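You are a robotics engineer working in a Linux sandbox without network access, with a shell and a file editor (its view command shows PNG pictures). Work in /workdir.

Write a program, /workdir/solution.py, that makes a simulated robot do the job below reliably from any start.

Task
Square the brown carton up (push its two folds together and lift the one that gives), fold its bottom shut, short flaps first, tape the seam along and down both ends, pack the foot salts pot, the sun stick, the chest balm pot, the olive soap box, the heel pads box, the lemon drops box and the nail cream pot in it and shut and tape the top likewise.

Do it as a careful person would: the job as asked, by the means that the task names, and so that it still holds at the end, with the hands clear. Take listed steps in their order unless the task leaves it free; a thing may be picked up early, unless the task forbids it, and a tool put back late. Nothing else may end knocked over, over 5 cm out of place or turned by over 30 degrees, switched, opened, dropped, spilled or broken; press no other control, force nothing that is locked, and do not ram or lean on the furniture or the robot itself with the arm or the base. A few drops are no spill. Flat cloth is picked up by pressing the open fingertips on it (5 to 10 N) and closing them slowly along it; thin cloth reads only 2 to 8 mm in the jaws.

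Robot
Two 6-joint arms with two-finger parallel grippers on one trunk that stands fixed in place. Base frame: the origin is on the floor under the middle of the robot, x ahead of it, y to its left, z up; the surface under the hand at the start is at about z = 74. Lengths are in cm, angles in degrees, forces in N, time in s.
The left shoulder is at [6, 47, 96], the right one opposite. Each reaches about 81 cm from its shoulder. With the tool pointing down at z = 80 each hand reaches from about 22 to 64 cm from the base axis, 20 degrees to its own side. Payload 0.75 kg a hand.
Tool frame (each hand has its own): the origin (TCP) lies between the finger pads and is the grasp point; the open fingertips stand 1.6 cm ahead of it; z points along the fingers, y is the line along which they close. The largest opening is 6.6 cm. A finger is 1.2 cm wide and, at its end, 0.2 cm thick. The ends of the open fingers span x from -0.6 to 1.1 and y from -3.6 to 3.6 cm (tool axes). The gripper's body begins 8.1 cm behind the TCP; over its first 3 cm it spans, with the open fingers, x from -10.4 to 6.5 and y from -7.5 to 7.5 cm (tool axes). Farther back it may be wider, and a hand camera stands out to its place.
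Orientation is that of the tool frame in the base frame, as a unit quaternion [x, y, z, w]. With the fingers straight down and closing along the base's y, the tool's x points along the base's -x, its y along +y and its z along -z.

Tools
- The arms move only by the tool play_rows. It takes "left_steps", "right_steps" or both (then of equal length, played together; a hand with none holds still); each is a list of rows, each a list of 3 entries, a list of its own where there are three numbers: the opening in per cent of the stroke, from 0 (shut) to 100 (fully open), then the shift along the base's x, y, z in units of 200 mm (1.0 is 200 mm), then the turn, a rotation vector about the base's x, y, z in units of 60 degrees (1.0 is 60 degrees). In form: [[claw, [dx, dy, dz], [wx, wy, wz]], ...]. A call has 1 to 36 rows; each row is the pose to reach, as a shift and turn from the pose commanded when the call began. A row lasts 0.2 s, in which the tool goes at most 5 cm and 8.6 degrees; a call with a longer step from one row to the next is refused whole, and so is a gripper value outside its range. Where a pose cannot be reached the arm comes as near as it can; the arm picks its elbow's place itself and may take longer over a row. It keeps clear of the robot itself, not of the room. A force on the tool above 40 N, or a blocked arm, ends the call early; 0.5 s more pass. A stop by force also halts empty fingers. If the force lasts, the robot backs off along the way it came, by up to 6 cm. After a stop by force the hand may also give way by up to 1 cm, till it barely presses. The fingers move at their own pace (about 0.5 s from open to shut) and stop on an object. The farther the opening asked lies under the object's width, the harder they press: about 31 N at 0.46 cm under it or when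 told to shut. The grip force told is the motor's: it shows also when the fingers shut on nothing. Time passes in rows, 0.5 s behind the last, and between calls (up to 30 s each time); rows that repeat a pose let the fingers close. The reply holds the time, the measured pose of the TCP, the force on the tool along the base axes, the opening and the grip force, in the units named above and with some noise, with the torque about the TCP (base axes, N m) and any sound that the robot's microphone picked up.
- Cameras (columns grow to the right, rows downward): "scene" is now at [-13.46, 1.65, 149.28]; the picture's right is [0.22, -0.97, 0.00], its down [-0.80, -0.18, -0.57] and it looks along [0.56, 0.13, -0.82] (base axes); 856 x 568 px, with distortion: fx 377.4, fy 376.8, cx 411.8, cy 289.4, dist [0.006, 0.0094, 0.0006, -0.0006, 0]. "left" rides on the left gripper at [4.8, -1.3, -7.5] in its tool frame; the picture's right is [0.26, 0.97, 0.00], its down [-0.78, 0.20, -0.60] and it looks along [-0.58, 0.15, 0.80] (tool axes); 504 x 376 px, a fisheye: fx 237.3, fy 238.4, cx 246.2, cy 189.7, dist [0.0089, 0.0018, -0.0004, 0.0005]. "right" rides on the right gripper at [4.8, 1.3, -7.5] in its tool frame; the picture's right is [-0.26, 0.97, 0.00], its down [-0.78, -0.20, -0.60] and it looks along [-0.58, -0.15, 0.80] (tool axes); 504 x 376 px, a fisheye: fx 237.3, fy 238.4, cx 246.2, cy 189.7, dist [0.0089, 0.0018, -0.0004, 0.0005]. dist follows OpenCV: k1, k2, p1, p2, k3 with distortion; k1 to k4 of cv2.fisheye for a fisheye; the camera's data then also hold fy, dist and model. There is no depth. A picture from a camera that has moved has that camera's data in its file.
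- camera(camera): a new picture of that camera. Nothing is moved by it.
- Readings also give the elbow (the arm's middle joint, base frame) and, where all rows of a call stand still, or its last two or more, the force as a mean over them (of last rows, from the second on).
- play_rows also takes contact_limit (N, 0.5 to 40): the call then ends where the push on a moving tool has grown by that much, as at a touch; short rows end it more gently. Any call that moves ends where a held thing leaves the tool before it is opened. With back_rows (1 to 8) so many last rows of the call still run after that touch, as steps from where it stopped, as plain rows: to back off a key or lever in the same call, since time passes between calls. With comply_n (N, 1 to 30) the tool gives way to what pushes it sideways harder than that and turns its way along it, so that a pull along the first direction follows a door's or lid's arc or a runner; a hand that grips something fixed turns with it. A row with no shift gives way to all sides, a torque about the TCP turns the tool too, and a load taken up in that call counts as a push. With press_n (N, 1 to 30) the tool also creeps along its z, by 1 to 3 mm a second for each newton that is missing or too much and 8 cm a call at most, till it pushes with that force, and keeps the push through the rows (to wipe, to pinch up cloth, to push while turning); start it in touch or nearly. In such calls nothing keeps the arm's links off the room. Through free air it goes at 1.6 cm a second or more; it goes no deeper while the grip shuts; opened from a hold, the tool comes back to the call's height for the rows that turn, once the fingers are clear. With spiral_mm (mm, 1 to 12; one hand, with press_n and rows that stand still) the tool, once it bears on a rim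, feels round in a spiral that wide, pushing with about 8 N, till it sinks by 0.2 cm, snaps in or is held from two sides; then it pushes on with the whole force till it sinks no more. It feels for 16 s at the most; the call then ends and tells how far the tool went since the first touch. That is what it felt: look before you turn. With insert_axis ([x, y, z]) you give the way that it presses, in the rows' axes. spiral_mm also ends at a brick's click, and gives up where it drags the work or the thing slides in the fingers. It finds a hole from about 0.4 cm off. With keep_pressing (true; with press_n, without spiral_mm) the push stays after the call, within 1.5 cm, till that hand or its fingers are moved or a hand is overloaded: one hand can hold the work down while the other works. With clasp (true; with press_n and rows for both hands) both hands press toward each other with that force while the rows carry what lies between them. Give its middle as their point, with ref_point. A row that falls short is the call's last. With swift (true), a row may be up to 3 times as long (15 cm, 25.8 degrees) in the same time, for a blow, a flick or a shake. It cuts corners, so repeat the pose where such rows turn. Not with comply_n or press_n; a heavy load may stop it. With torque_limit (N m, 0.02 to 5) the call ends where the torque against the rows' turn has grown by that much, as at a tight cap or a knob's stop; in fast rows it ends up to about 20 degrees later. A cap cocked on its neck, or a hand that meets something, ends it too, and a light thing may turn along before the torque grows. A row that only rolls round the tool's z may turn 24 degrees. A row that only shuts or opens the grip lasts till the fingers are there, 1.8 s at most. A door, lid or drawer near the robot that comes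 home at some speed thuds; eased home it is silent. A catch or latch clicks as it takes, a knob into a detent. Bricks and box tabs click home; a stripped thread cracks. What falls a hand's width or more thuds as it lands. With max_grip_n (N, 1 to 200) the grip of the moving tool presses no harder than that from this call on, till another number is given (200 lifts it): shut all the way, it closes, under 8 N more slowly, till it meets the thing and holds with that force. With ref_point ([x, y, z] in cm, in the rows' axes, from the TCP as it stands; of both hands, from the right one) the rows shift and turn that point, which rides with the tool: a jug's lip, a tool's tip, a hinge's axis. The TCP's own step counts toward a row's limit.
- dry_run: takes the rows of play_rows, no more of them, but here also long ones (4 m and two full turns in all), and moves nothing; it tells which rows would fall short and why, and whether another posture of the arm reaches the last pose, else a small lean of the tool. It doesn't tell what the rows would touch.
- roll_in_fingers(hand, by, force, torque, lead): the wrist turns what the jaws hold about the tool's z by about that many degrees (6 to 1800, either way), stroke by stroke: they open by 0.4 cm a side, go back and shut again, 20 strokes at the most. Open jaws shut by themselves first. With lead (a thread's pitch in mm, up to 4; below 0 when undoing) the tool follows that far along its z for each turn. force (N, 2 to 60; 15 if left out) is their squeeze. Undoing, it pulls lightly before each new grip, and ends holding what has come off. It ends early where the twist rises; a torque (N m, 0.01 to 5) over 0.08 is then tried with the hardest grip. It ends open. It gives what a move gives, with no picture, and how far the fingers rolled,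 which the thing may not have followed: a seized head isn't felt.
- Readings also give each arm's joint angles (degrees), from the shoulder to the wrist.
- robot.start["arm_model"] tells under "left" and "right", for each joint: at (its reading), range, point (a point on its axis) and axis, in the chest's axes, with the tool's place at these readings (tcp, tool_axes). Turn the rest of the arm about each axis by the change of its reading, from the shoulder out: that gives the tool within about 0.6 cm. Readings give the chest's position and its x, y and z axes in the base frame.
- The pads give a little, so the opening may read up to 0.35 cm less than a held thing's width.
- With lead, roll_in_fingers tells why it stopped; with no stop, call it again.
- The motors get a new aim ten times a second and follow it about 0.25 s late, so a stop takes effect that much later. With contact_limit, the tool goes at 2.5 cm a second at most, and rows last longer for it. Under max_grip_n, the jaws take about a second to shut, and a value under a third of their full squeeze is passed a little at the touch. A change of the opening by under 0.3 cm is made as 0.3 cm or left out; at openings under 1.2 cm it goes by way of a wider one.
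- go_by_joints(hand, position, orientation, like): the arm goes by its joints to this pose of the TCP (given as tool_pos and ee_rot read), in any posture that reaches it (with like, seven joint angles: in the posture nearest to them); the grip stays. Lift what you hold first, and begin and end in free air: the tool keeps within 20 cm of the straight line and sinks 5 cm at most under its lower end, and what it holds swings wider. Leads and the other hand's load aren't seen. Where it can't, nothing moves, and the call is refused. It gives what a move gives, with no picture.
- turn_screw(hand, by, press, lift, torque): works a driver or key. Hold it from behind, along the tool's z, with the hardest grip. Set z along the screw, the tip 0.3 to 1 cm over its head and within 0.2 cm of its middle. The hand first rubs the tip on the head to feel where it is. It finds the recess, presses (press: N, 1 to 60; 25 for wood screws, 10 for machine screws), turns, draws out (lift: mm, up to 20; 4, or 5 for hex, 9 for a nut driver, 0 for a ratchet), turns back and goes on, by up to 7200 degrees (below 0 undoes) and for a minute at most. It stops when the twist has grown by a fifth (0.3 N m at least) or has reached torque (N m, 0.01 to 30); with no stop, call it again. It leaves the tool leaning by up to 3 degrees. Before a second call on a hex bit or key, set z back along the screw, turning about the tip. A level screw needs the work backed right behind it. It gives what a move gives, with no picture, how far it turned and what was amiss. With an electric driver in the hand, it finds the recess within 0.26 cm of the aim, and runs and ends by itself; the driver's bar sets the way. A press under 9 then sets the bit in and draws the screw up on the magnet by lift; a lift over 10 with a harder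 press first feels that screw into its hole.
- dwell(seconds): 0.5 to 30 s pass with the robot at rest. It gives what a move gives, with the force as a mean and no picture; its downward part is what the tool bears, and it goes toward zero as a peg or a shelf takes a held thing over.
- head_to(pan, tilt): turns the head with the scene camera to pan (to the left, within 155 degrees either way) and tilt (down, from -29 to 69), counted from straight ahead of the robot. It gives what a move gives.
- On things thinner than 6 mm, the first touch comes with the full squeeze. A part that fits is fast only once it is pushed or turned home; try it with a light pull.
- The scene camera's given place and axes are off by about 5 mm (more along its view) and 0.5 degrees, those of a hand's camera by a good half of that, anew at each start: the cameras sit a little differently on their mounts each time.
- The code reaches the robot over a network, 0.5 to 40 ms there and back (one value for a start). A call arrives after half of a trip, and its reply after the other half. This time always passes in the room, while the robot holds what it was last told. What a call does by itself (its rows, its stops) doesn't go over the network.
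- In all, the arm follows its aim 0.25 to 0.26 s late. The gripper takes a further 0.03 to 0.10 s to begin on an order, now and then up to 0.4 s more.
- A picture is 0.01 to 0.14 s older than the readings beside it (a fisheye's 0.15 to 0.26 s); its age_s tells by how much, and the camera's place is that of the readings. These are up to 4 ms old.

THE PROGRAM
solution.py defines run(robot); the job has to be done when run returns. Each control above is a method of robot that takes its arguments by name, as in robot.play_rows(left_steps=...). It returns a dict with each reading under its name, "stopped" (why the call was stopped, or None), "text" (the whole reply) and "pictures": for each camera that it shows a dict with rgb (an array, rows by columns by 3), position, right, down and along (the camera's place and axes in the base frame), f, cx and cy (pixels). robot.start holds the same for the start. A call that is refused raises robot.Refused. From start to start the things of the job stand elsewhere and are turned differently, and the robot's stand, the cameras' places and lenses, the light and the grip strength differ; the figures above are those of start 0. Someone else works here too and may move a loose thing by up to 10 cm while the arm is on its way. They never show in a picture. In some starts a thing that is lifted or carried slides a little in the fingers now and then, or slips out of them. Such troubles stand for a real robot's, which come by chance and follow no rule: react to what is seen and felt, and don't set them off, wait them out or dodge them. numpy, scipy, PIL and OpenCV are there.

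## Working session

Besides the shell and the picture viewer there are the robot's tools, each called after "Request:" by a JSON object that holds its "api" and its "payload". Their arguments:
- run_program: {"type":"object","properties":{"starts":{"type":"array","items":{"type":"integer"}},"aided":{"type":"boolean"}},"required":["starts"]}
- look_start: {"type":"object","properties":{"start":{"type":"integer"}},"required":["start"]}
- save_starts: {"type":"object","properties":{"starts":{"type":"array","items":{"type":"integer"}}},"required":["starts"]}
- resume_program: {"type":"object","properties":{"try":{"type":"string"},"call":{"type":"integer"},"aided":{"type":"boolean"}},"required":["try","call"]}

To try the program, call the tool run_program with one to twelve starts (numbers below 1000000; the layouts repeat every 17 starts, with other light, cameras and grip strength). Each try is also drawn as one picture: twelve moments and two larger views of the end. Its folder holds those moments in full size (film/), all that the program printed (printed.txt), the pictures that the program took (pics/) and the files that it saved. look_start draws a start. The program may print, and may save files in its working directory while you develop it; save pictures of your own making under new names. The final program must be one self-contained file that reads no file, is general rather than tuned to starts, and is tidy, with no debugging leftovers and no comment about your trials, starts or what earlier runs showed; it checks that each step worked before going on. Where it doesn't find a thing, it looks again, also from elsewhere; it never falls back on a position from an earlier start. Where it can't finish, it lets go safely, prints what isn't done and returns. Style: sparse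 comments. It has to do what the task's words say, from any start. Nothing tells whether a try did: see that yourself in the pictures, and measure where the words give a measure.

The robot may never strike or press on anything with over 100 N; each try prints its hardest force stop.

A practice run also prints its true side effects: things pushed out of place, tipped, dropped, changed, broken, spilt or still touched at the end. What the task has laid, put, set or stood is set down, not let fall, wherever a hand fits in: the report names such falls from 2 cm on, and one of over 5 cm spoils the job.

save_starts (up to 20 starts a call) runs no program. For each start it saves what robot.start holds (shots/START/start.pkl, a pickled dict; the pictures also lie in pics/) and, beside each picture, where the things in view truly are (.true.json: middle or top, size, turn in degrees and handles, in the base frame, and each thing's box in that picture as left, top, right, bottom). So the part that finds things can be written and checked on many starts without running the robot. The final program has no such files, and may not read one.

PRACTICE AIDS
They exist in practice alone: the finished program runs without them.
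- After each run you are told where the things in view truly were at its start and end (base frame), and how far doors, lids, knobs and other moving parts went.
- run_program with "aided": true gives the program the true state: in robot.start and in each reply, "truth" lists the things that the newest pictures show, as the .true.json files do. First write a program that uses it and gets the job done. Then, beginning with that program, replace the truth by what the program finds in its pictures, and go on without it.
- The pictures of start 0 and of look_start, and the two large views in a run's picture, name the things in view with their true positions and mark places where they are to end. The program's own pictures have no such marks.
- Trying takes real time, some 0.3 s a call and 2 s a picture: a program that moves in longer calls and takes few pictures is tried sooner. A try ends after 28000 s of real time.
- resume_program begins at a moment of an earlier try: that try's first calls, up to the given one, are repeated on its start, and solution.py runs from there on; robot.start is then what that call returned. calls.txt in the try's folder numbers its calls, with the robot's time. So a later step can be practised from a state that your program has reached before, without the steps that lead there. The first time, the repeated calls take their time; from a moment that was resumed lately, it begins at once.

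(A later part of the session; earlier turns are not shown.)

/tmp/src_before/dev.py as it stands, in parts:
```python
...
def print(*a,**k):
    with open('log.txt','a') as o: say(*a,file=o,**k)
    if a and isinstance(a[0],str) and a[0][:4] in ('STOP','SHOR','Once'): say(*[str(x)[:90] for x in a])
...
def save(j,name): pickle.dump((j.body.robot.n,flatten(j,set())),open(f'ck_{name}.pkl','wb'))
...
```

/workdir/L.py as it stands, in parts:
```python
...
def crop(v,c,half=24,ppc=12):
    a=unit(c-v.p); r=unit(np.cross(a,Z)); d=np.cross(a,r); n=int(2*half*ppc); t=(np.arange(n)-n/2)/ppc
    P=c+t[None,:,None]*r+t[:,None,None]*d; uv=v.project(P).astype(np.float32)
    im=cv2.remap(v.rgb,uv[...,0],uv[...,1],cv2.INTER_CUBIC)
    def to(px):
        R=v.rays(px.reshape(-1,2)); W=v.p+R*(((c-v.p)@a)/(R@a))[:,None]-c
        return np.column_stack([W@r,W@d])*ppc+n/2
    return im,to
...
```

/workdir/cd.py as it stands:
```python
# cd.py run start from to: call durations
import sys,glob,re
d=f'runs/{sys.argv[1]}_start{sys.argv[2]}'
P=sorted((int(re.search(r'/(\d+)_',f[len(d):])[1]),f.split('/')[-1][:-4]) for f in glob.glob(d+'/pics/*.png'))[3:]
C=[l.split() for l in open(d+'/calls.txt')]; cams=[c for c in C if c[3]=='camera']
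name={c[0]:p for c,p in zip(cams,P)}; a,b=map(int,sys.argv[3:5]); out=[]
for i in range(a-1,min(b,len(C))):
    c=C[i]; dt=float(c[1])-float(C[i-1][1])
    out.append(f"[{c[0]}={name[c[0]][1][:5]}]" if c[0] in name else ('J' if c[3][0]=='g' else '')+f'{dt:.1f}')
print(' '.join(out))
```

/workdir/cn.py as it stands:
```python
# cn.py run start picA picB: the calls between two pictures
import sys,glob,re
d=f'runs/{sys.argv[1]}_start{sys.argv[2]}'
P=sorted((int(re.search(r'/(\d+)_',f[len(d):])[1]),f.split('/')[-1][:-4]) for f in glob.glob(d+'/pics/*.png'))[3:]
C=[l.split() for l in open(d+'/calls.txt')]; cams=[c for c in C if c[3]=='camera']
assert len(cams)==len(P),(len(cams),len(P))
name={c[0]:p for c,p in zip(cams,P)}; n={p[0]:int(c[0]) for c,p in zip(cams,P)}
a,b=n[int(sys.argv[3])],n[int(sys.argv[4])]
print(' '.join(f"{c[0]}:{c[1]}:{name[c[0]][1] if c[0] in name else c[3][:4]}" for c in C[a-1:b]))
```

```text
truly, parts that move: brown carton back bottom flap turns from 90 (shut) to 0 (open) degrees: 0 at the start, -8.3 to 90.3 on the way, 90.1 at the end; brown carton back wall turns from 90 (shut) to 0 (open) degrees: 178 at the start, 45 to 178 on the way, 90.6 at the end; brown carton back top flap turns from 90 (shut) to 0 (open) degrees: 0 at the start, -98.4 to 90.3 on the way, 90.2 at the end; brown carton front bottom flap turns from 90 (shut) to 0 (open) degrees: 0 at the start, -2.3 to 90.3 on the way, 90 at the end; brown carton left bottom flap turns from 90 (shut) to 0 (open) degrees: 0 at the start, 0 to 111.9 on the way, 89.8 at the end; brown carton left wall turns from 90 (shut) to 0 (open) degrees: 2 at the start, 2 to 95.7 on the way, 89.4 at the end; brown carton front top flap turns from 90 (shut) to 0 (open) degrees: 0 at the start, -91.6 to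 90.3 on the way, 90.2 at the end; brown carton left top flap turns from 90 (shut) to 0 (open) degrees: 0 at the start, 0 to 101.7 on the way, 89.9 at the end
Once more: the hand met something at the sun stick.
Once more: the hand met something at the sun stick.
The carton is packed, shut and taped.

start 41: the program ran to its end; ended at 1285 s after 779 calls; force stops 0; side effects: none; picture: runs/127_start41/film.png
truly, at the start (base frame, cm): foot salts pot middle [47.0, 15.7, 78.6], turned 97.0 degrees; brown carton inside top [35.9, 0.4, 82.7], turned -88.0 degrees; sun stick middle [70.4, -29.2, 77.9], turned 131.0 degrees; chest balm pot middle [48.6, 28.5, 77.0], turned 85.0 degrees; olive soap box middle [33.9, 24.2, 78.6], turned -146.0 degrees; heel pads box middle [47.6, -27.4, 78.4], turned -174.0 degrees; lemon drops box middle [32.7, -30.1, 77.9], turned 178.0 degrees; nail cream pot middle [41.8, 26.6, 77.4], turned -167.0 degrees; brown carton left bottom flap middle [31.8, 3.8, 75.7], turned to 0.0 degrees (shut 90.0, open 0.0); brown carton front bottom flap middle [31.5, 0.3, 75.1], turned to 0.0 degrees (shut 90.0, open 0.0); brown carton back bottom flap middle [32.0, -14.7, 76.0], turned to 0.0 degrees (shut 90.0, open 0.0); brown carton left wall middle [40.3, 4.1, 75.7], turned to 2.0 degrees (shut 90.0, open 0.0); brown carton back wall middle [40.9, -14.4, 76.0], turned to 178.0 degrees (shut 90.0, open 0.0); packing board middle [40.7, -6.9, 74.4], turned -88.0 degrees; brown carton left top flap middle [48.8, 4.4, 75.7], turned to 0.0 degrees (shut 90.0, open 0.0); brown carton front top flap middle [49.3, 0.9, 75.1], turned to 0.0 degrees (shut 90.0, open 0.0)
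truly, at the end (base frame, cm): brown carton middle [46.8, -5.6, 80.1], turned -44.0 degrees; red tape gun middle [42.6, -46.5, 77.8], turned 0.0 degrees; brown carton back top flap middle [38.9, -14.0, 85.2], turned to 90.2 degrees (shut 90.0, open 0.0); brown carton back wall middle [36.2, -16.7, 80.1], turned to 90.5 degrees (shut 90.0, open 0.0); brown carton front top flap middle [44.2, -8.3, 85.2], turned to 90.2 degrees (shut 90.0, open 0.0); brown carton left top flap middle [36.3, -6.0, 84.8], turned to 89.9 degrees (shut 90.0, open 0.0)
truly, parts that move: brown carton left bottom flap turns from 90 (shut) to 0 (open) degrees: 0 at the start, 0 to 111.9 on the way, 89.8 at the end; brown carton front bottom flap turns from 90 (shut) to 0 (open) degrees: 0 at the start, -3.4 to 90.3 on the way, 90 at the end; brown carton back bottom flap turns from 90 (shut) to 0 (open) degrees: 0 at the start, -1.4 to 90.4 on the way, 90 at the end; brown carton left wall turns from 90 (shut) to 0 (open) degrees: 2 at the start, 2 to 96.5 on the way, 89.5 at the end; brown carton back wall turns from 90 (shut) to 0 (open) degrees: 178 at the start, 45.7 to 178 on the way, 90.5 at the end; brown carton left top flap turns from 90 (shut) to 0 (open) degrees: 0 at the start, 0 to 101.7 on the way, 89.9 at the end; brown carton front top flap turns from 90 (shut) to 0 (open) degrees: 0 at the start, -93.7 to 90.3 on the way, 90.2 at the end; brown carton back top flap turns from 90 (shut) to 0 (open) degrees: 0 at the start, -100.1 to 90.3 on the way, 90.2 at the end
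The carton is packed, shut and taped.

start 42: the program ran to its end; ended at 1285 s after 797 calls; force stops 0; side effects: none; picture: runs/127_start42/film.png
truly, at the start (base frame, cm): foot salts pot middle [64.7, 23.3, 77.7], turned 23.0 degrees; brown carton inside top [36.6, 6.1, 82.7], turned -89.0 degrees; sun stick middle [55.3, -23.6, 78.8], turned -44.0 degrees; chest balm pot middle [57.1, 0.1, 77.0], turned -83.0 degrees; olive soap box middle [39.2, 20.6, 78.6], turned -152.0 degrees; heel pads box middle [66.7, -36.7, 77.5], turned 65.0 degrees; lemon drops box middle [29.4, -25.5, 77.9], turned 26.0 degrees; nail cream pot middle [37.3, 30.8, 77.4], turned 126.0 degrees; brown carton back bottom flap middle [32.5, -9.0, 76.0], turned to 0.0 degrees (shut 90.0, open 0.0); brown carton back wall middle [41.3, -8.8, 76.0], turned to 178.0 degrees (shut 90.0, open 0.0); brown carton left bottom flap middle [32.5, 9.5, 75.7], turned to 0.0 degrees (shut 90.0, open 0.0); packing board middle [41.2, -1.3, 74.4], turned -89.0 degrees; brown carton left wall middle [41.0, 9.7, 75.7], turned to 2.0 degrees (shut 90.0, open 0.0); brown carton back top flap middle [50.2, -8.7, 76.0], turned to 0.0 degrees (shut 90.0, open 0.0); brown carton front bottom flap middle [32.2, 6.0, 75.1], turned to 0.0 degrees (shut 90.0, open 0.0); brown carton left top flap middle [49.5, 9.8, 75.7], turned to 0.0 degrees (shut 90.0, open 0.0)
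truly, at the end (base frame, cm): brown carton middle [47.1, -6.9, 80.1], turned -47.0 degrees; red tape gun middle [42.4, -40.7, 77.8], turned 0.0 degrees; brown carton back top flap middle [38.6, -14.8, 85.2], turned to 90.2 degrees (shut 90.0, open 0.0); brown carton right top flap middle [46.6, -17.5, 84.8], turned to 89.9 degrees (shut 90.0, open 0.0); brown carton back wall middle [35.9, -17.4, 80.1], turned to 89.7 degrees (shut 90.0, open 0.0); brown carton front top flap middle [44.3, -9.5, 85.2], turned to 90.2 degrees (shut 90.0, open 0.0); brown carton left top flap middle [36.4, -6.8, 84.8], turned to 89.9 degrees (shut 90.0, open 0.0)
truly, parts that move: brown carton back bottom flap turns from 90 (shut) to 0 (open) degrees: 0 at the start, -9.1 to 90.3 on the way, 90 at the end; brown carton back wall turns from 90 (shut) to 0 (open) degrees: 178 at the start, 45 to 178 on the way, 89.7 at the end; brown carton left bottom flap turns from 90 (shut) to 0 (open) degrees: 0 at the start, 0 to 112 on the way, 89.8 at the end; brown carton left wall turns from 90 (shut) to 0 (open) degrees: 2 at the start, 2 to 96.6 on the way, 90.3 at the end; brown carton back top flap turns from 90 (shut) to 0 (open) degrees: 0 at the start, -99.2 to 90.3 on the way, 90.2 at the end; brown carton front bottom flap turns from 90 (shut) to 0 (open) degrees: 0 at the start, -2.4 to 90.3 on the way, 90.1 at the end; brown carton left top flap turns from 90 (shut) to 0 (open) degrees: 0 at the start, 0 to 101.7 on the way, 89.9 at the end; brown carton front top flap turns from 90 (shut) to 0 (open) degrees: 0 at the start, -91.9 to 90.3 on the way, 90.2 at the end
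The carton is packed, shut and taped.

start 43: the program ran to its end; ended at 1317 s after 804 calls; force stops 0; side effects: none; picture: runs/127_start43/film.png
truly, at the start (base frame, cm): foot salts pot middle [65.2, 18.2, 76.2], turned -88.0 degrees; brown carton inside top [37.9, 2.1, 82.7], turned -89.0 degrees; sun stick middle [66.9, -30.4, 75.8], turned -87.0 degrees; chest balm pot middle [59.3, 0.0, 77.0], turned -126.0 degrees; olive soap box middle [35.3, 18.3, 78.6], turned 94.0 degrees; heel pads box middle [48.5, -30.9, 78.4], turned -76.0 degrees; lemon drops box middle [40.1, -29.5, 77.9], turned -6.0 degrees; nail cream pot middle [30.6, 30.1, 77.4], turned -136.0 degrees; brown carton left wall middle [42.3, 5.7, 75.7], turned to 2.0 degrees (shut 90.0, open 0.0); brown carton left bottom flap middle [33.9, 5.5, 75.7], turned to 0.0 degrees (shut 90.0, open 0.0); brown carton front bottom flap middle [33.5, 2.0, 75.1], turned to 0.0 degrees (shut 90.0, open 0.0); brown carton left top flap middle [50.8, 5.8, 75.7], turned to 0.0 degrees (shut 90.0, open 0.0); brown carton front top flap middle [51.3, 2.3, 75.1], turned to 0.0 degrees (shut 90.0, open 0.0); brown carton back bottom flap middle [33.7, -13.0, 76.0], turned to 0.0 degrees (shut 90.0, open 0.0); packing board middle [42.5, -5.3, 74.4], turned -89.0 degrees; brown carton back wall middle [42.6, -12.8, 76.0], turned to 178.0 degrees (shut 90.0, open 0.0)
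truly, at the end (base frame, cm): brown carton middle [46.4, -5.7, 80.1], turned -44.0 degrees; red tape gun middle [43.8, -44.6, 77.8], turned -1.0 degrees; brown carton back top flap middle [38.5, -14.2, 85.2], turned to 90.2 degrees (shut 90.0, open 0.0); brown carton back wall middle [35.8, -16.9, 80.1], turned to 91.0 degrees (shut 90.0, open 0.0); brown carton front top flap middle [43.7, -8.5, 85.2], turned to 90.2 degrees (shut 90.0, open 0.0); brown carton left top flap middle [35.9, -6.1, 84.8], turned to 89.9 degrees (shut 90.0, open 0.0)
truly, parts that move: brown carton left wall turns from 90 (shut) to 0 (open) degrees: 2 at the start, 2 to 96.6 on the way, 89 at the end; brown carton left bottom flap turns from 90 (shut) to 0 (open) degrees: 0 at the start, 0 to 111.9 on the way, 89.8 at the end; brown carton front bottom flap turns from 90 (shut) to 0 (open) degrees: 0 at the start, -2.2 to 90.3 on the way, 90 at the end; brown carton left top flap turns from 90 (shut) to 0 (open) degrees: 0 at the start, 0 to 101.8 on the way, 89.9 at the end; brown carton front top flap turns from 90 (shut) to 0 (open) degrees: 0 at the start, -90.5 to 90.3 on the way, 90.2 at the end; brown carton back bottom flap turns from 90 (shut) to 0 (open) degrees: 0 at the start, -8.8 to 90.4 on the way, 90.1 at the end; brown carton back wall turns from 90 (shut) to 0 (open) degrees: 178 at the start, 45 to 178 on the way, 91 at the end; brown carton back top flap turns from 90 (shut) to 0 (open) degrees: 0 at the start, -100.8 to 90.3 on the way, 90.2 at the end
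Once more: the olive soap box slipped.
The carton is packed, shut and taped.

start 44: the program ran to its end; ended at 743 s after 468 calls; force stops 0; side effects: pk gun is still touched; picture: runs/127_start44/film.png
truly, at the start (base frame, cm): foot salts pot middle [70.1, 21.8, 77.7], turned 72.0 degrees; brown carton inside top [36.7, 8.5, 82.7], turned -89.0 degrees; sun stick middle [51.7, -22.4, 78.8], turned -165.0 degrees; chest balm pot middle [47.2, 36.0, 77.0], turned 31.0 degrees; olive soap box middle [34.9, 35.7, 78.6], turned -119.0 degrees; heel pads box middle [61.7, -5.1, 76.3], turned -89.0 degrees; lemon drops box middle [29.6, -26.9, 77.9], turned 7.0 degrees; nail cream pot middle [39.9, 23.8, 77.4], turned -113.0 degrees; brown carton back bottom flap middle [32.6, -6.6, 76.0], turned to 0.0 degrees (shut 90.0, open 0.0); brown carton back wall middle [41.5, -6.4, 76.0], turned to 178.0 degrees (shut 90.0, open 0.0); packing board middle [41.3, 1.1, 74.4], turned -89.0 degrees; brown carton back top flap middle [50.4, -6.2, 76.0], turned to 0.0 degrees (shut 90.0, open 0.0); brown carton front bottom flap middle [32.2, 8.4, 75.1], turned to 0.0 degrees (shut 90.0, open 0.0); brown carton left bottom flap middle [32.5, 11.9, 75.7], turned to 0.0 degrees (shut 90.0, open 0.0); brown carton left wall middle [41.0, 12.1, 75.7], turned to 2.0 degrees (shut 90.0, open 0.0); brown carton front top flap middle [50.0, 8.8, 75.1], turned to 0.0 degrees (shut 90.0, open 0.0)
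truly, at the end (base frame, cm): 
truly, parts that move: brown carton back bottom flap turns from 90 (shut) to 0 (open) degrees: 0 at the start, 0 to 0 on the way, 0 at the end; brown carton back wall turns from 90 (shut) to 0 (open) degrees: 178 at the start, 178 to 178 on the way, 178 at the end; brown carton back top flap turns from 90 (shut) to 0 (open) degrees: 0 at the start, 0 to 0 on the way, 0 at the end; brown carton front bottom flap turns from 90 (shut) to 0 (open) degrees: 0 at the start, 0 to 0 on the way, 0 at the end; brown carton left bottom flap turns from 90 (shut) to 0 (open) degrees: 0 at the start, 0 to 0 on the way, 0 at the end; brown carton left wall turns from 90 (shut) to 0 (open) degrees: 2 at the start, 2 to 2 on the way, 2 at the end; brown carton front top flap turns from 90 (shut) to 0 (open) degrees: 0 at the start, 0 to 0 on the way, 0 at the end; brown carton left top flap turns from 90 (shut) to 0 (open) degrees: 0 at the start, 0 to 0 on the way, 0 at the end
Once more: the right arm has no room at the gun handle.
Once more: the right arm has no room at the gun handle.
Once more: the right arm has no room at the gun handle.
Once more: the right arm has no room at the gun handle.
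Once more: the right arm has no room at the gun handle.
Once more: the right arm has no room at the gun handle.
Once more: the right arm has no room at the gun handle.
Once more: the right arm has no room at the gun handle.
Once more: the right arm has no room at the gun handle.
Once more: the right arm has no room at the gun handle.
Once more: the right arm has no room at the gun handle.
Stopped, because the right arm has no room at the gun handle. Not done: putting the tape gun back; turning it over; packing the goods; folding and taping its top; putting the tape gun back; drawing the hands back.

start 45: the program ran to its end; ended at 1320 s after 811 calls; force stops 0; side effects: none; picture: runs/127_start45/film.png
truly, at the start (base frame, cm): foot salts pot middle [65.3, 24.2, 77.7], turned -146.0 degrees; brown carton inside top [31.6, 4.3, 82.7], turned -89.0 degrees; sun stick middle [45.9, -26.5, 78.8], turned 3.0 degrees; chest balm pot middle [41.8, 32.9, 77.0], turned -137.0 degrees; olive soap box middle [30.7, 31.7, 78.6], turned 161.0 degrees; heel pads box middle [59.6, -22.9, 75.4], turned 88.0 degrees; lemon drops box middle [26.0, -27.9, 77.9], turned -58.0 degrees; nail cream pot middle [36.2, 21.4, 77.4], turned -169.0 degrees; brown carton back bottom flap middle [27.5, -10.7, 76.0], turned to 0.0 degrees (shut 90.0, open 0.0); brown carton left bottom flap middle [27.5, 7.8, 75.7], turned to 0.0 degrees (shut 90.0, open 0.0); brown carton back wall middle [36.4, -10.5, 76.0], turned to 178.0 degrees (shut 90.0, open 0.0); brown carton left wall middle [35.9, 8.0, 75.7], turned to 2.0 degrees (shut 90.0, open 0.0); brown carton front bottom flap middle [27.1, 4.2, 75.1], turned to 0.0 degrees (shut 90.0, open 0.0); packing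 board middle [36.2, -3.0, 74.4], turned -89.0 degrees; brown carton back top flap middle [45.3, -10.3, 76.0], turned to 0.0 degrees (shut 90.0, open 0.0); brown carton left top flap middle [44.4, 8.2, 75.7], turned to 0.0 degrees (shut 90.0, open 0.0)
truly, at the end (base frame, cm): brown carton middle [47.7, -6.2, 80.1], turned -45.0 degrees; red tape gun middle [35.9, -42.2, 77.8], turned 1.0 degrees; brown carton back top flap middle [39.7, -14.5, 85.2], turned to 90.2 degrees (shut 90.0, open 0.0); brown carton back wall middle [37.0, -17.1, 80.1], turned to 91.0 degrees (shut 90.0, open 0.0); brown carton front top flap middle [45.0, -8.9, 85.2], turned to 90.2 degrees (shut 90.0, open 0.0); brown carton left top flap middle [37.2, -6.4, 84.8], turned to 89.9 degrees (shut 90.0, open 0.0)
truly, parts that move: brown carton back bottom flap turns from 90 (shut) to 0 (open) degrees: 0 at the start, -1.7 to 90.3 on the way, 90.1 at the end; brown carton left bottom flap turns from 90 (shut) to 0 (open) degrees: 0 at the start, 0 to 111.9 on the way, 89.8 at the end; brown carton back wall turns from 90 (shut) to 0 (open) degrees: 178 at the start, 45 to 178 on the way, 91 at the end; brown carton left wall turns from 90 (shut) to 0 (open) degrees: 2 at the start, 2 to 96.5 on the way, 89 at the end; brown carton front bottom flap turns from 90 (shut) to 0 (open) degrees: 0 at the start, -2.3 to 90.3 on the way, 90 at the end; brown carton back top flap turns from 90 (shut) to 0 (open) degrees: 0 at the start, -97.7 to 90.3 on the way, 90.2 at the end; brown carton left top flap turns from 90 (shut) to 0 (open) degrees: 0 at the start, 0 to 101.7 on the way, 89.9 at the end; brown carton front top flap turns from 90 (shut) to 0 (open) degrees: 0 at the start, -93.9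 to 90.3 on the way, 90.2 at the end
Once more: the nail cream pot is not where it was.
The carton is packed, shut and taped.

start 46: the program ran to its end; ended at 4248 s after 3133 calls; force stops 0; side effects: none; picture: runs/127_start46/film.png
truly, at the start (base frame, cm): foot salts pot middle [45.0, 29.9, 78.6], turned -25.0 degrees; brown carton inside top [32.0, 4.0, 82.7], turned -89.0 degrees; sun stick middle [47.2, -26.2, 78.8], turned 165.0 degrees; chest balm pot middle [52.6, 4.8, 77.0], turned -6.0 degrees; olive soap box middle [31.5, 29.5, 78.6], turned 118.0 degrees; heel pads box middle [41.0, -27.1, 78.4], turned -112.0 degrees; lemon drops box middle [32.2, -28.3, 77.9], turned -3.0 degrees; nail cream pot middle [31.4, 19.5, 77.4], turned 164.0 degrees; brown carton back wall middle [36.8, -10.9, 76.0], turned to 178.0 degrees (shut 90.0, open 0.0); brown carton back bottom flap middle [28.0, -11.1, 76.0], turned to 0.0 degrees (shut 90.0, open 0.0); packing board middle [36.7, -3.4, 74.4], turned -89.0 degrees; brown carton back top flap middle [45.7, -10.7, 76.0], turned to 0.0 degrees (shut 90.0, open 0.0); brown carton front bottom flap middle [27.6, 3.9, 75.1], turned to 0.0 degrees (shut 90.0, open 0.0); brown carton left wall middle [36.4, 7.6, 75.7], turned to 2.0 degrees (shut 90.0, open 0.0); brown carton left bottom flap middle [27.9, 7.4, 75.7], turned to 0.0 degrees (shut 90.0, open 0.0); brown carton front top flap middle [45.4, 4.3, 75.1], turned to 0.0 degrees (shut 90.0, open 0.0)
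truly, at the end (base frame, cm): foot salts pot middle [36.6, 38.5, 78.6], turned 79.0 degrees; brown carton inside top [32.0, 4.0, 82.7], turned -89.0 degrees; sun stick middle [51.5, -54.5, 77.9], turned 15.0 degrees; chest balm pot middle [45.2, 38.8, 77.0], turned -171.0 degrees; olive soap box middle [48.6, 48.4, 77.7], turned -179.0 degrees; heel pads box middle [43.3, -54.8, 77.5], turned 179.0 degrees; lemon drops box middle [35.3, -55.2, 77.0], turned 180.0 degrees; nail cream pot middle [28.5, 38.4, 77.4], turned -60.0 degrees; red tape gun middle [38.9, -42.3, 77.8], turned 1.0 degrees; brown carton right bottom flap middle [28.4, -14.6, 75.3], turned to -0.0 degrees (shut 90.0, open 0.0); brown carton right wall middle [36.9, -14.4, 75.3], turned to 2.0 degrees (shut 90.0, open 0.0); brown carton back bottom flap middle [28.0, -11.1, 76.0], turned to 0.0 degrees (shut 90.0, open 0.0); brown carton back wall middle [36.8, -10.9, 76.0], turned to 178.0 degrees (shut 90.0, open 0.0)
truly, parts that move: brown carton back wall turns from 90 (shut) to 0 (open) degrees: 178 at the start, 178 to 178 on the way, 178 at the end; brown carton back bottom flap turns from 90 (shut) to 0 (open) degrees: 0 at the start, 0 to 0 on the way, 0 at the end; brown carton back top flap turns from 90 (shut) to 0 (open) degrees: 0 at the start, 0 to 0 on the way, 0 at the end; brown carton front bottom flap turns from 90 (shut) to 0 (open) degrees: 0 at the start, 0 to 0 on the way, 0 at the end; brown carton left wall turns from 90 (shut) to 0 (open) degrees: 2 at the start, 2 to 2 on the way, 2 at the end; brown carton left bottom flap turns from 90 (shut) to 0 (open) degrees: 0 at the start, 0 to 0 on the way, 0 at the end; brown carton front top flap turns from 90 (shut)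 to 0 (open) degrees: 0 at the start, 0 to 0 on the way, 0 at the end; brown carton left top flap turns from 90 (shut) to 0 (open) degrees: 0 at the start, 0 to 0 on the way, 0 at the end
Once more: the sun stick is not to be found.
Once more: the sun stick is not to be found.
Once more: the sun stick is not to be found.
Once more: the sun stick is not to be found.
Once more: the sun stick is not to be found.
Once more: the sun stick is not to be found.
Once more: the sun stick is not to be found.
Once more: the sun stick is not to be found.
Once more: the sun stick could not be cleared out of the way.
Once more: the sun stick is not to be found.
Once more: the sun stick is not to be found.
Once more: the sun stick is not to be found.
Once more: the sun stick is not to be found.
Once more: the sun stick is not to be found.
Once more: the sun stick is not to be found.
Once more: the sun stick is not to be found.
Once more: the sun stick is not to be found.
Once more: the sun stick is not to be found.
Once more: the sun stick is not to be found.
Once more: the sun stick is not to be found.
Once more: the sun stick is not to be found.
Once more: the sun stick could not be cleared out of the way.
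Once more: the sun stick is not to be found.
Once more: the sun stick is not to be found.
Once more: the sun stick is not to be found.
Once more: the sun stick is not to be found.
Once more: the sun stick is not to be found.
Once more: the sun stick is not to be found.
Once more: the sun stick is not to be found.
Once more: the sun stick is not to be found.
Once more: the sun stick is not to be found.
Once more: the sun stick is not to be found.
Once more: the sun stick is not to be found.
Once more: the sun stick is not to be found.
Once more: the sun stick could not be cleared out of the way.
Once more: the sun stick is not to be found.
Once more: the sun stick is not to be found.
Once more: the sun stick is not to be found.
Once more: the sun stick is not to be found.
Once more: the sun stick is not to be found.
Once more: the sun stick is not to be found.
Once more: the sun stick is not to be found.
Once more: the sun stick is not to be found.
Once more: the sun stick is not to be found.
Once more: the sun stick is not to be found.
Once more: the sun stick is not to be found.
Once more: the sun stick is not to be found.
Stopped, because the sun stick could not be cleared out of the way. Not done: clearing the goods out of the way; squaring the carton up; standing it up; folding and taping its bottom; putting the tape gun back; turning it over; packing the goods; folding and taping its top; putting the tape gun back; drawing the hands back.

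start 47: the program ran to its end; ended at 1468 s after 906 calls; force stops 0; side effects: none; picture: runs/127_start47/film.png
truly, at the start (base frame, cm): foot salts pot middle [48.1, 21.2, 78.6], turned -136.0 degrees; brown carton inside top [32.7, 5.1, 82.7], turned -90.0 degrees; sun stick middle [57.5, -7.2, 76.8], turned -108.0 degrees; chest balm pot middle [47.1, 31.7, 77.0], turned -175.0 degrees; olive soap box middle [39.3, 19.7, 78.6], turned 123.0 degrees; heel pads box middle [68.1, -26.4, 77.5], turned -40.0 degrees; lemon drops box middle [30.7, -26.7, 77.9], turned -137.0 degrees; nail cream pot middle [27.2, 28.2, 77.4], turned 122.0 degrees; brown carton back bottom flap middle [28.1, -9.8, 76.0], turned to 0.0 degrees (shut 90.0, open 0.0); brown carton back wall middle [37.0, -9.9, 76.0], turned to 178.0 degrees (shut 90.0, open 0.0); packing board middle [37.1, -2.4, 74.4], turned -90.0 degrees; brown carton back top flap middle [45.9, -9.9, 76.0], turned to 0.0 degrees (shut 90.0, open 0.0); brown carton front bottom flap middle [28.3, 5.2, 75.1], turned to 0.0 degrees (shut 90.0, open 0.0); brown carton left bottom flap middle [28.7, 8.7, 75.7], turned to 0.0 degrees (shut 90.0, open 0.0); brown carton left wall middle [37.2, 8.6, 75.7], turned to 2.0 degrees (shut 90.0, open 0.0); brown carton front top flap middle [46.0, 5.0, 75.1], turned to 0.0 degrees (shut 90.0, open 0.0)
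truly, at the end (base frame, cm): brown carton middle [46.1, -7.4, 80.1], turned -46.0 degrees; red tape gun middle [36.2, -42.0, 77.8], turned -4.0 degrees; brown carton back top flap middle [37.8, -15.4, 85.2], turned to 90.2 degrees (shut 90.0, open 0.0); brown carton right top flap middle [45.6, -18.1, 84.8], turned to 89.9 degrees (shut 90.0, open 0.0); brown carton back wall middle [35.1, -18.0, 80.1], turned to 90.6 degrees (shut 90.0, open 0.0); brown carton front top flap middle [43.3, -10.0, 85.2], turned to 90.3 degrees (shut 90.0, open 0.0); brown carton left top flap middle [35.5, -7.3, 84.8], turned to 89.9 degrees (shut 90.0, open 0.0)
truly, parts that move: brown carton back bottom flap turns from 90 (shut) to 0 (open) degrees: 0 at the start, -8.8 to 90.3 on the way, 90 at the end; brown carton back wall turns from 90 (shut) to 0 (open) degrees: 178 at the start, 45 to 178 on the way, 90.6 at the end; brown carton back top flap turns from 90 (shut) to 0 (open) degrees: 0 at the start, -98.5 to 90.3 on the way, 90.2 at the end; brown carton front bottom flap turns from 90 (shut) to 0 (open) degrees: 0 at the start, -2.3 to 90.3 on the way, 90 at the end; brown carton left bottom flap turns from 90 (shut) to 0 (open) degrees: 0 at the start, 0 to 111.6 on the way, 89.8 at the end; brown carton left wall turns from 90 (shut) to 0 (open) degrees: 2 at the start, 2 to 96.6 on the way, 89.4 at the end; brown carton front top flap turns from 90 (shut) to 0 (open) degrees: 0 at the start, -85.2 to 90.3 on the way, 90.3 at the end; brown carton left top flap turns from 90 (shut) to 0 (open) degrees: 0 at the start, 0 to 101.7 on the way, 89.9 at the end
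Once more: the hand missed the foot salts pot.
The carton is packed, shut and taped.

start 48: the program ran to its end; ended at 1283 s after 786 calls; force stops 0; side effects: none; picture: runs/127_start48/film.png
truly, at the start (base frame, cm): foot salts pot middle [66.0, 24.2, 76.3], turned -97.0 degrees; brown carton inside top [38.0, 1.0, 82.7], turned -90.0 degrees; sun stick middle [62.6, -26.8, 77.9], turned -169.0 degrees; chest balm pot middle [54.2, 29.3, 77.0], turned 79.0 degrees; olive soap box middle [43.5, 15.7, 78.6], turned 162.0 degrees; heel pads box middle [56.0, -32.5, 78.4], turned -180.0 degrees; lemon drops box middle [40.5, -30.8, 77.9], turned 2.0 degrees; nail cream pot middle [31.6, 23.2, 77.4], turned -135.0 degrees; brown carton left bottom flap middle [34.0, 4.5, 75.7], turned to 0.0 degrees (shut 90.0, open 0.0); brown carton back bottom flap middle [33.6, -14.0, 76.0], turned to 0.0 degrees (shut 90.0, open 0.0); brown carton left wall middle [42.5, 4.5, 75.7], turned to 2.0 degrees (shut 90.0, open 0.0); brown carton front bottom flap middle [33.6, 1.0, 75.1], turned to 0.0 degrees (shut 90.0, open 0.0); brown carton back wall middle [42.5, -14.0, 76.0], turned to 178.0 degrees (shut 90.0, open 0.0); packing board middle [42.5, -6.5, 74.4], turned -90.0 degrees; brown carton left top flap middle [51.0, 4.5, 75.7], turned to 0.0 degrees (shut 90.0, open 0.0); brown carton back top flap middle [51.4, -14.0, 76.0], turned to 0.0 degrees (shut 90.0, open 0.0)
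truly, at the end (base frame, cm): brown carton middle [46.8, -7.6, 80.1], turned -48.0 degrees; red tape gun middle [42.7, -45.9, 77.8], turned -2.0 degrees; brown carton back top flap middle [38.5, -15.7, 85.2], turned to 90.2 degrees (shut 90.0, open 0.0); brown carton right top flap middle [46.1, -18.4, 84.8], turned to 89.9 degrees (shut 90.0, open 0.0); brown carton back wall middle [35.7, -18.2, 80.1], turned to 91.5 degrees (shut 90.0, open 0.0); brown carton right wall middle [48.8, -21.2, 80.1], turned to 88.5 degrees (shut 90.0, open 0.0); brown carton front top flap middle [44.0, -10.2, 85.2], turned to 90.2 degrees (shut 90.0, open 0.0); brown carton left top flap middle [36.3, -7.4, 84.8], turned to 89.9 degrees (shut 90.0, open 0.0)
truly, parts that move: brown carton left bottom flap turns from 90 (shut) to 0 (open) degrees: 0 at the start, 0 to 112.1 on the way, 89.8 at the end; brown carton back bottom flap turns from 90 (shut) to 0 (open) degrees: 0 at the start, -9.1 to 90.4 on the way, 90.1 at the end; brown carton left wall turns from 90 (shut) to 0 (open) degrees: 2 at the start, 2 to 96.6 on the way, 88.5 at the end; brown carton front bottom flap turns from 90 (shut) to 0 (open) degrees: 0 at the start, -2.4 to 90.3 on the way, 90 at the end; brown carton back wall turns from 90 (shut) to 0 (open) degrees: 178 at the start, 45 to 178 on the way, 91.5 at the end; brown carton left top flap turns from 90 (shut) to 0 (open) degrees: 0 at the start, 0 to 101.7 on the way, 89.9 at the end; brown carton back top flap turns from 90 (shut) to 0 (open) degrees: 0 at the start, -97.4 to 90.3 on the way, 90.2 at the end; brown carton front top flap turns from 90 (shut) to 0 (open) degrees: 0 at the start, -91.2 to 90.3 on the way, 90.2 at the end
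Once more: the lemon drops box is not where it was.
The carton is packed, shut and taped.
```

```bash
cd /workdir && cat pm.py | head -20; ls runs/127_start44/pics/*.png | sed 's/.*\///; s/.png//' | sort -n | tail -32 | tr '\n' ' '; echo; tail -50 runs/127_start44/calls.txt | cut -c1-70 | awk '{printf "%s | ", $0}' | cut -c1-2500; echo; ls runs/127_start46/pics/*.png | sed 's/.*\///; s/.png//' | sort -n | sed -n 18,75p | tr '\n' ' '
```

```text
# pm.py run start n1 n2 ...: montage of a run's own pictures (pics/)
from PIL import Image, ImageDraw
import sys,glob
d=glob.glob(f'runs/{sys.argv[1]}_start{sys.argv[2]}')[0]; ims=[]
for n in sys.argv[3:]:
    f=glob.glob(f'{d}/pics/{n.zfill(3)}_*.png')[0]; im=Image.open(f).convert('RGB')
    if 'scene' in f: im=im.crop((280,120,700,433))
    im=im.resize((504,376)); ImageDraw.Draw(im).text((4,4),f.split('/')[-1],fill='yellow'); ims.append(im)
c=min(3,len(ims)); M=Image.new('RGB',(504*c,376*((len(ims)+c-1)//c)))
for i,im in enumerate(ims): M.paste(im,(504*(i%c),376*(i//c)))
M.save('v/a.png')
387_left 395_scene 396_right 400_scene 401_right 409_scene 422_scene 428_scene 429_right 437_scene 438_left 439_right 440_scene 443_left 446_right 449_scene 450_right 463_scene 464_left 465_right 466_scene 467_right 480_scene 481_left 482_right 483_scene 484_right 497_scene 498_left 499_right 500_scene 501_right 
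419 682.3 s play_rows | 420 685.4 s play_rows | 421 686.1 s play_rows | 422 686.4 s camera | 423 686.8 s camera | 424 687.1 s camera | 425 688.0 s camera | 426 688.3 s camera | 427 689.5 s play_rows | 428 690.6 s play_rows | 429 693.6 s play_rows | 430 694.3 s play_rows | 431 695.0 s play_rows | 432 696.1 s play_rows | 433 699.2 s play_rows | 434 700.0 s play_rows | 435 702.9 s play_rows | 436 703.6 s play_rows | 437 706.7 s play_rows | 438 707.4 s play_rows | 439 707.7 s camera | 440 708.1 s camera | 441 708.4 s camera | 442 709.3 s camera | 443 709.7 s camera | 444 710.9 s play_rows | 445 712.0 s play_rows | 446 714.9 s play_rows | 447 715.6 s play_rows | 448 716.3 s play_rows | 449 717.5 s play_rows | 450 720.6 s play_rows | 451 721.3 s play_rows | 452 724.2 s play_rows | 453 725.0 s play_rows | 454 728.1 s play_rows | 455 728.8 s play_rows | 456 729.1 s camera | 457 729.5 s camera | 458 729.8 s camera | 459 730.7 s camera | 460 731.1 s camera | 461 732.2 s play_rows | 462 733.4 s play_rows | 463 736.3 s play_rows | 464 737.0 s play_rows | 465 737.7 s play_rows | 466 738.8 s play_rows | 467 742.0 s play_rows | 468 742.7 s play_rows | 

062_right 071_scene 075_left 080_left 090_left 103_right 106_right 111_right 119_right 132_left 136_left 144_left 154_left 160_left 170_right 175_right 183_right 191_right 197_right 204_right 215_left 219_left 226_left 234_left 241_left 248_left 252_left 259_left 268_scene 271_right 274_right 277_right 280_right 284_right 287_scene 290_right 293_right 296_right 300_right 303_left 306_left 309_left 312_left 317_right 321_right 324_right 327_right 330_right 333_right 337_right 340_right 345_right 348_right 356_right 359_scene 362_right 365_right 368_right 
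```

```bash
cd /workdir && python - <<'E'
from PIL import Image, ImageDraw
def load(f,box=None):
    im=Image.open('runs/'+f).convert('RGB')
    if box: im=im.crop(box)
    im=im.resize((420,313),Image.LANCZOS); ImageDraw.Draw(im).text((3,3),f,fill='yellow'); return im
B=(450,120,856,423)
ims=[load(f'127_start44/pics/{n}_scene.png',B) for n in (409,422,428,449)]+[load(f'127_start46/pics/268_scene.png',B)]+[load(f'127_start46/pics/{n}_right.png') for n in (271,274,277)]
M=Image.new('RGB',(1680,626))
for k,im in enumerate(ims): M.paste(im,(420*(k%4),313*(k//4)))
M.save('v/a.png')
E
```

```text
(no output)
```

View /workdir/v/a.png

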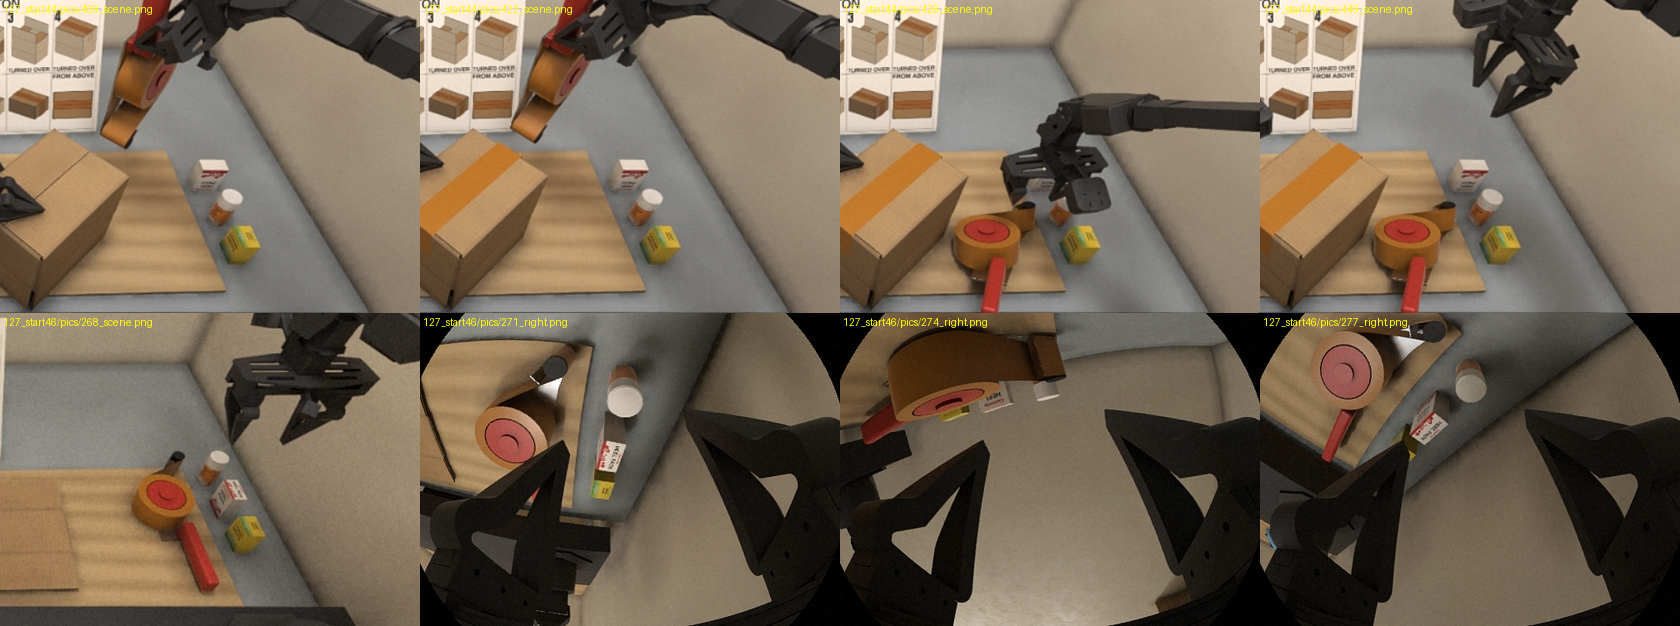

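```bash
cd /workdir && python cn.py 127 44 422 428; cat peek_sol.py; python cd.py 127 44 388 398; python cn.py 127 42 1 2 >/dev/null; grep -c . runs/127_start44/calls.txt
```

```text
381:629.2:422_scene 382:634.1:play 383:634.8:play 384:636.9:play 385:638.2:play 386:639.8:play 387:640.1:428_scene
def run(robot):
    print(' | '.join(l for l in robot.start['text'].split('\n') if not l.startswith(('chest','head','left_el','right_el','right joints','left joints'))))
    for c in ('scene','right','left'):
        r=robot.camera(camera=c)
[388=429_r] 3.6 5.8 J0.7 0.7 3.4 J0.7 0.7 [396=437_s] [397=438_l] [398=439_r]
468Traceback (most recent call last):
  File "/workdir/cn.py", line 8, in <module>
    a,b=n[int(sys.argv[3])],n[int(sys.argv[4])]
        ~^^^^^^^^^^^^^^^^^^
KeyError: 1
```

```bash
cd /workdir && cat > peek_sol.py <<'E'
def run(robot):
    r = robot.start
    print({k: v for k, v in r.items() if k.startswith('right') and 'elbow' not in k or k in ('stopped', 'heard', 'time_s')})
    robot.camera(camera='scene')
E
cp peek_sol.py solution.py
```

```text
(no output)
```

Request:
{"api": "resume_program", "payload": {"try": "127_start44", "call": 382}}

```text
start 44: the program ran to its end; ended at 634 s after 1 calls; force stops 0; side effects: pk carton back bottom is still touched; pk gun is still touched; picture: runs/128_start44/film.png
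truly, at the start (base frame, cm): foot salts pot middle [70.1, 21.8, 77.7], turned 72.0 degrees; brown carton inside top [36.7, 8.5, 82.7], turned -89.0 degrees; sun stick middle [51.7, -22.4, 78.8], turned -165.0 degrees; chest balm pot middle [47.2, 36.0, 77.0], turned 31.0 degrees; olive soap box middle [34.9, 35.7, 78.6], turned -119.0 degrees; heel pads box middle [61.7, -5.1, 76.3], turned -89.0 degrees; lemon drops box middle [29.6, -26.9, 77.9], turned 7.0 degrees; nail cream pot middle [39.9, 23.8, 77.4], turned -113.0 degrees; brown carton back bottom flap middle [32.6, -6.6, 76.0], turned to 0.0 degrees (shut 90.0, open 0.0); brown carton back wall middle [41.5, -6.4, 76.0], turned to 178.0 degrees (shut 90.0, open 0.0); packing board middle [41.3, 1.1, 74.4], turned -89.0 degrees; brown carton back top flap middle [50.4, -6.2, 76.0], turned to 0.0 degrees (shut 90.0, open 0.0); brown carton front bottom flap middle [32.2, 8.4, 75.1], turned to 0.0 degrees (shut 90.0, open 0.0); brown carton left bottom flap middle [32.5, 11.9, 75.7], turned to 0.0 degrees (shut 90.0, open 0.0); brown carton left wall middle [41.0, 12.1, 75.7], turned to 2.0 degrees (shut 90.0, open 0.0); brown carton front top flap middle [50.0, 8.8, 75.1], turned to 0.0 degrees (shut 90.0, open 0.0)
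truly, at the end (base frame, cm): 
truly, parts that move: brown carton back bottom flap turns from 90 (shut) to 0 (open) degrees: 0 at the start, 0 to 0 on the way, 0 at the end; brown carton back wall turns from 90 (shut) to 0 (open) degrees: 178 at the start, 178 to 178 on the way, 178 at the end; brown carton back top flap turns from 90 (shut) to 0 (open) degrees: 0 at the start, 0 to 0 on the way, 0 at the end; brown carton front bottom flap turns from 90 (shut) to 0 (open) degrees: 0 at the start, 0 to 0 on the way, 0 at the end; brown carton left bottom flap turns from 90 (shut) to 0 (open) degrees: 0 at the start, 0 to 0 on the way, 0 at the end; brown carton left wall turns from 90 (shut) to 0 (open) degrees: 2 at the start, 2 to 2 on the way, 2 at the end; brown carton front top flap turns from 90 (shut) to 0 (open) degrees: 0 at the start, 0 to 0 on the way, 0 at the end; brown carton left top flap turns from 90 (shut) to 0 (open) degrees: 0 at the start, 0 to 0 on the way, 0 at the end
{'stopped': None, 'time_s': 634.1, 'right_tool_pos': [37.68, -34.15, 100.11], 'right_ee_rot': [0.952, -0.161, -0.252, -0.069], 'right_ft_force': [1.4, 0.4, -1.6], 'right_wrist_torque': [0.09, 0.01, -0.07], 'right_opening': 2.18, 'right_grip_force': 32.0, 'right_joint angles': [11.9, 12.8, 0.0, 89.9, 18.0, 101.7, -149.1], "right joints allow a turn about the tool's z of": [320.0, -20.0]}
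```

Request:
{"api": "resume_program", "payload": {"try": "127_start44", "call": 384}}

```text
start 44: the program ran to its end; ended at 640 s after 1 calls; force stops 0; side effects: pk carton back bottom is still touched; pk gun is still touched; picture: runs/129_start44/film.png
truly, at the start (base frame, cm): foot salts pot middle [70.1, 21.8, 77.7], turned 72.0 degrees; brown carton inside top [36.7, 8.5, 82.7], turned -89.0 degrees; sun stick middle [51.7, -22.4, 78.8], turned -165.0 degrees; chest balm pot middle [47.2, 36.0, 77.0], turned 31.0 degrees; olive soap box middle [34.9, 35.7, 78.6], turned -119.0 degrees; heel pads box middle [61.7, -5.1, 76.3], turned -89.0 degrees; lemon drops box middle [29.6, -26.9, 77.9], turned 7.0 degrees; nail cream pot middle [39.9, 23.8, 77.4], turned -113.0 degrees; brown carton back bottom flap middle [32.6, -6.6, 76.0], turned to 0.0 degrees (shut 90.0, open 0.0); brown carton back wall middle [41.5, -6.4, 76.0], turned to 178.0 degrees (shut 90.0, open 0.0); packing board middle [41.3, 1.1, 74.4], turned -89.0 degrees; brown carton back top flap middle [50.4, -6.2, 76.0], turned to 0.0 degrees (shut 90.0, open 0.0); brown carton front bottom flap middle [32.2, 8.4, 75.1], turned to 0.0 degrees (shut 90.0, open 0.0); brown carton left bottom flap middle [32.5, 11.9, 75.7], turned to 0.0 degrees (shut 90.0, open 0.0); brown carton left wall middle [41.0, 12.1, 75.7], turned to 2.0 degrees (shut 90.0, open 0.0); brown carton front top flap middle [50.0, 8.8, 75.1], turned to 0.0 degrees (shut 90.0, open 0.0)
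truly, at the end (base frame, cm): 
truly, parts that move: brown carton back bottom flap turns from 90 (shut) to 0 (open) degrees: 0 at the start, 0 to 0 on the way, 0 at the end; brown carton back wall turns from 90 (shut) to 0 (open) degrees: 178 at the start, 178 to 178 on the way, 178 at the end; brown carton back top flap turns from 90 (shut) to 0 (open) degrees: 0 at the start, 0 to 0 on the way, 0 at the end; brown carton front bottom flap turns from 90 (shut) to 0 (open) degrees: 0 at the start, 0 to 0 on the way, 0 at the end; brown carton left bottom flap turns from 90 (shut) to 0 (open) degrees: 0 at the start, 0 to 0 on the way, 0 at the end; brown carton left wall turns from 90 (shut) to 0 (open) degrees: 2 at the start, 2 to 2 on the way, 2 at the end; brown carton front top flap turns from 90 (shut) to 0 (open) degrees: 0 at the start, 0 to 0 on the way, 0 at the end
{'stopped': None, 'time_s': 640.0, 'right_tool_pos': [37.01, -41.02, 79.01], 'right_ee_rot': [0.999, 0.018, -0.029, 0.017], 'right_ft_force': [2.0, 0.6, 2.3], 'right_wrist_torque': [-0.17, -0.03, -0.16], 'right_opening': 2.18, 'right_grip_force': 32.0, 'right_joint angles': [11.7, 17.5, 0.0, 125.3, -1.9, 40.8, -168.9], "right joints allow a turn about the tool's z of": [340.0, 0.0]}
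```

```bash
cd /workdir && python - <<'E'
from PIL import Image, ImageDraw
import glob
def load(f,box=None):
    im=Image.open(f).convert('RGB').crop(box).resize((480,420),Image.LANCZOS); ImageDraw.Draw(im).text((3,3),f,fill='yellow'); return im
B=(456,100,856,450)
ims=[load(sorted(glob.glob(f'runs/{r}_start44/pics/*_scene.png'))[-1],B) for r in (128,129)]+[load('runs/127_start44/pics/395_scene.png',B)]
M=Image.new('RGB',(1440,420))
for k,im in enumerate(ims): M.paste(im,(480*k,0))
M.save('v/a.png')
E
```

```text
(no output)
```

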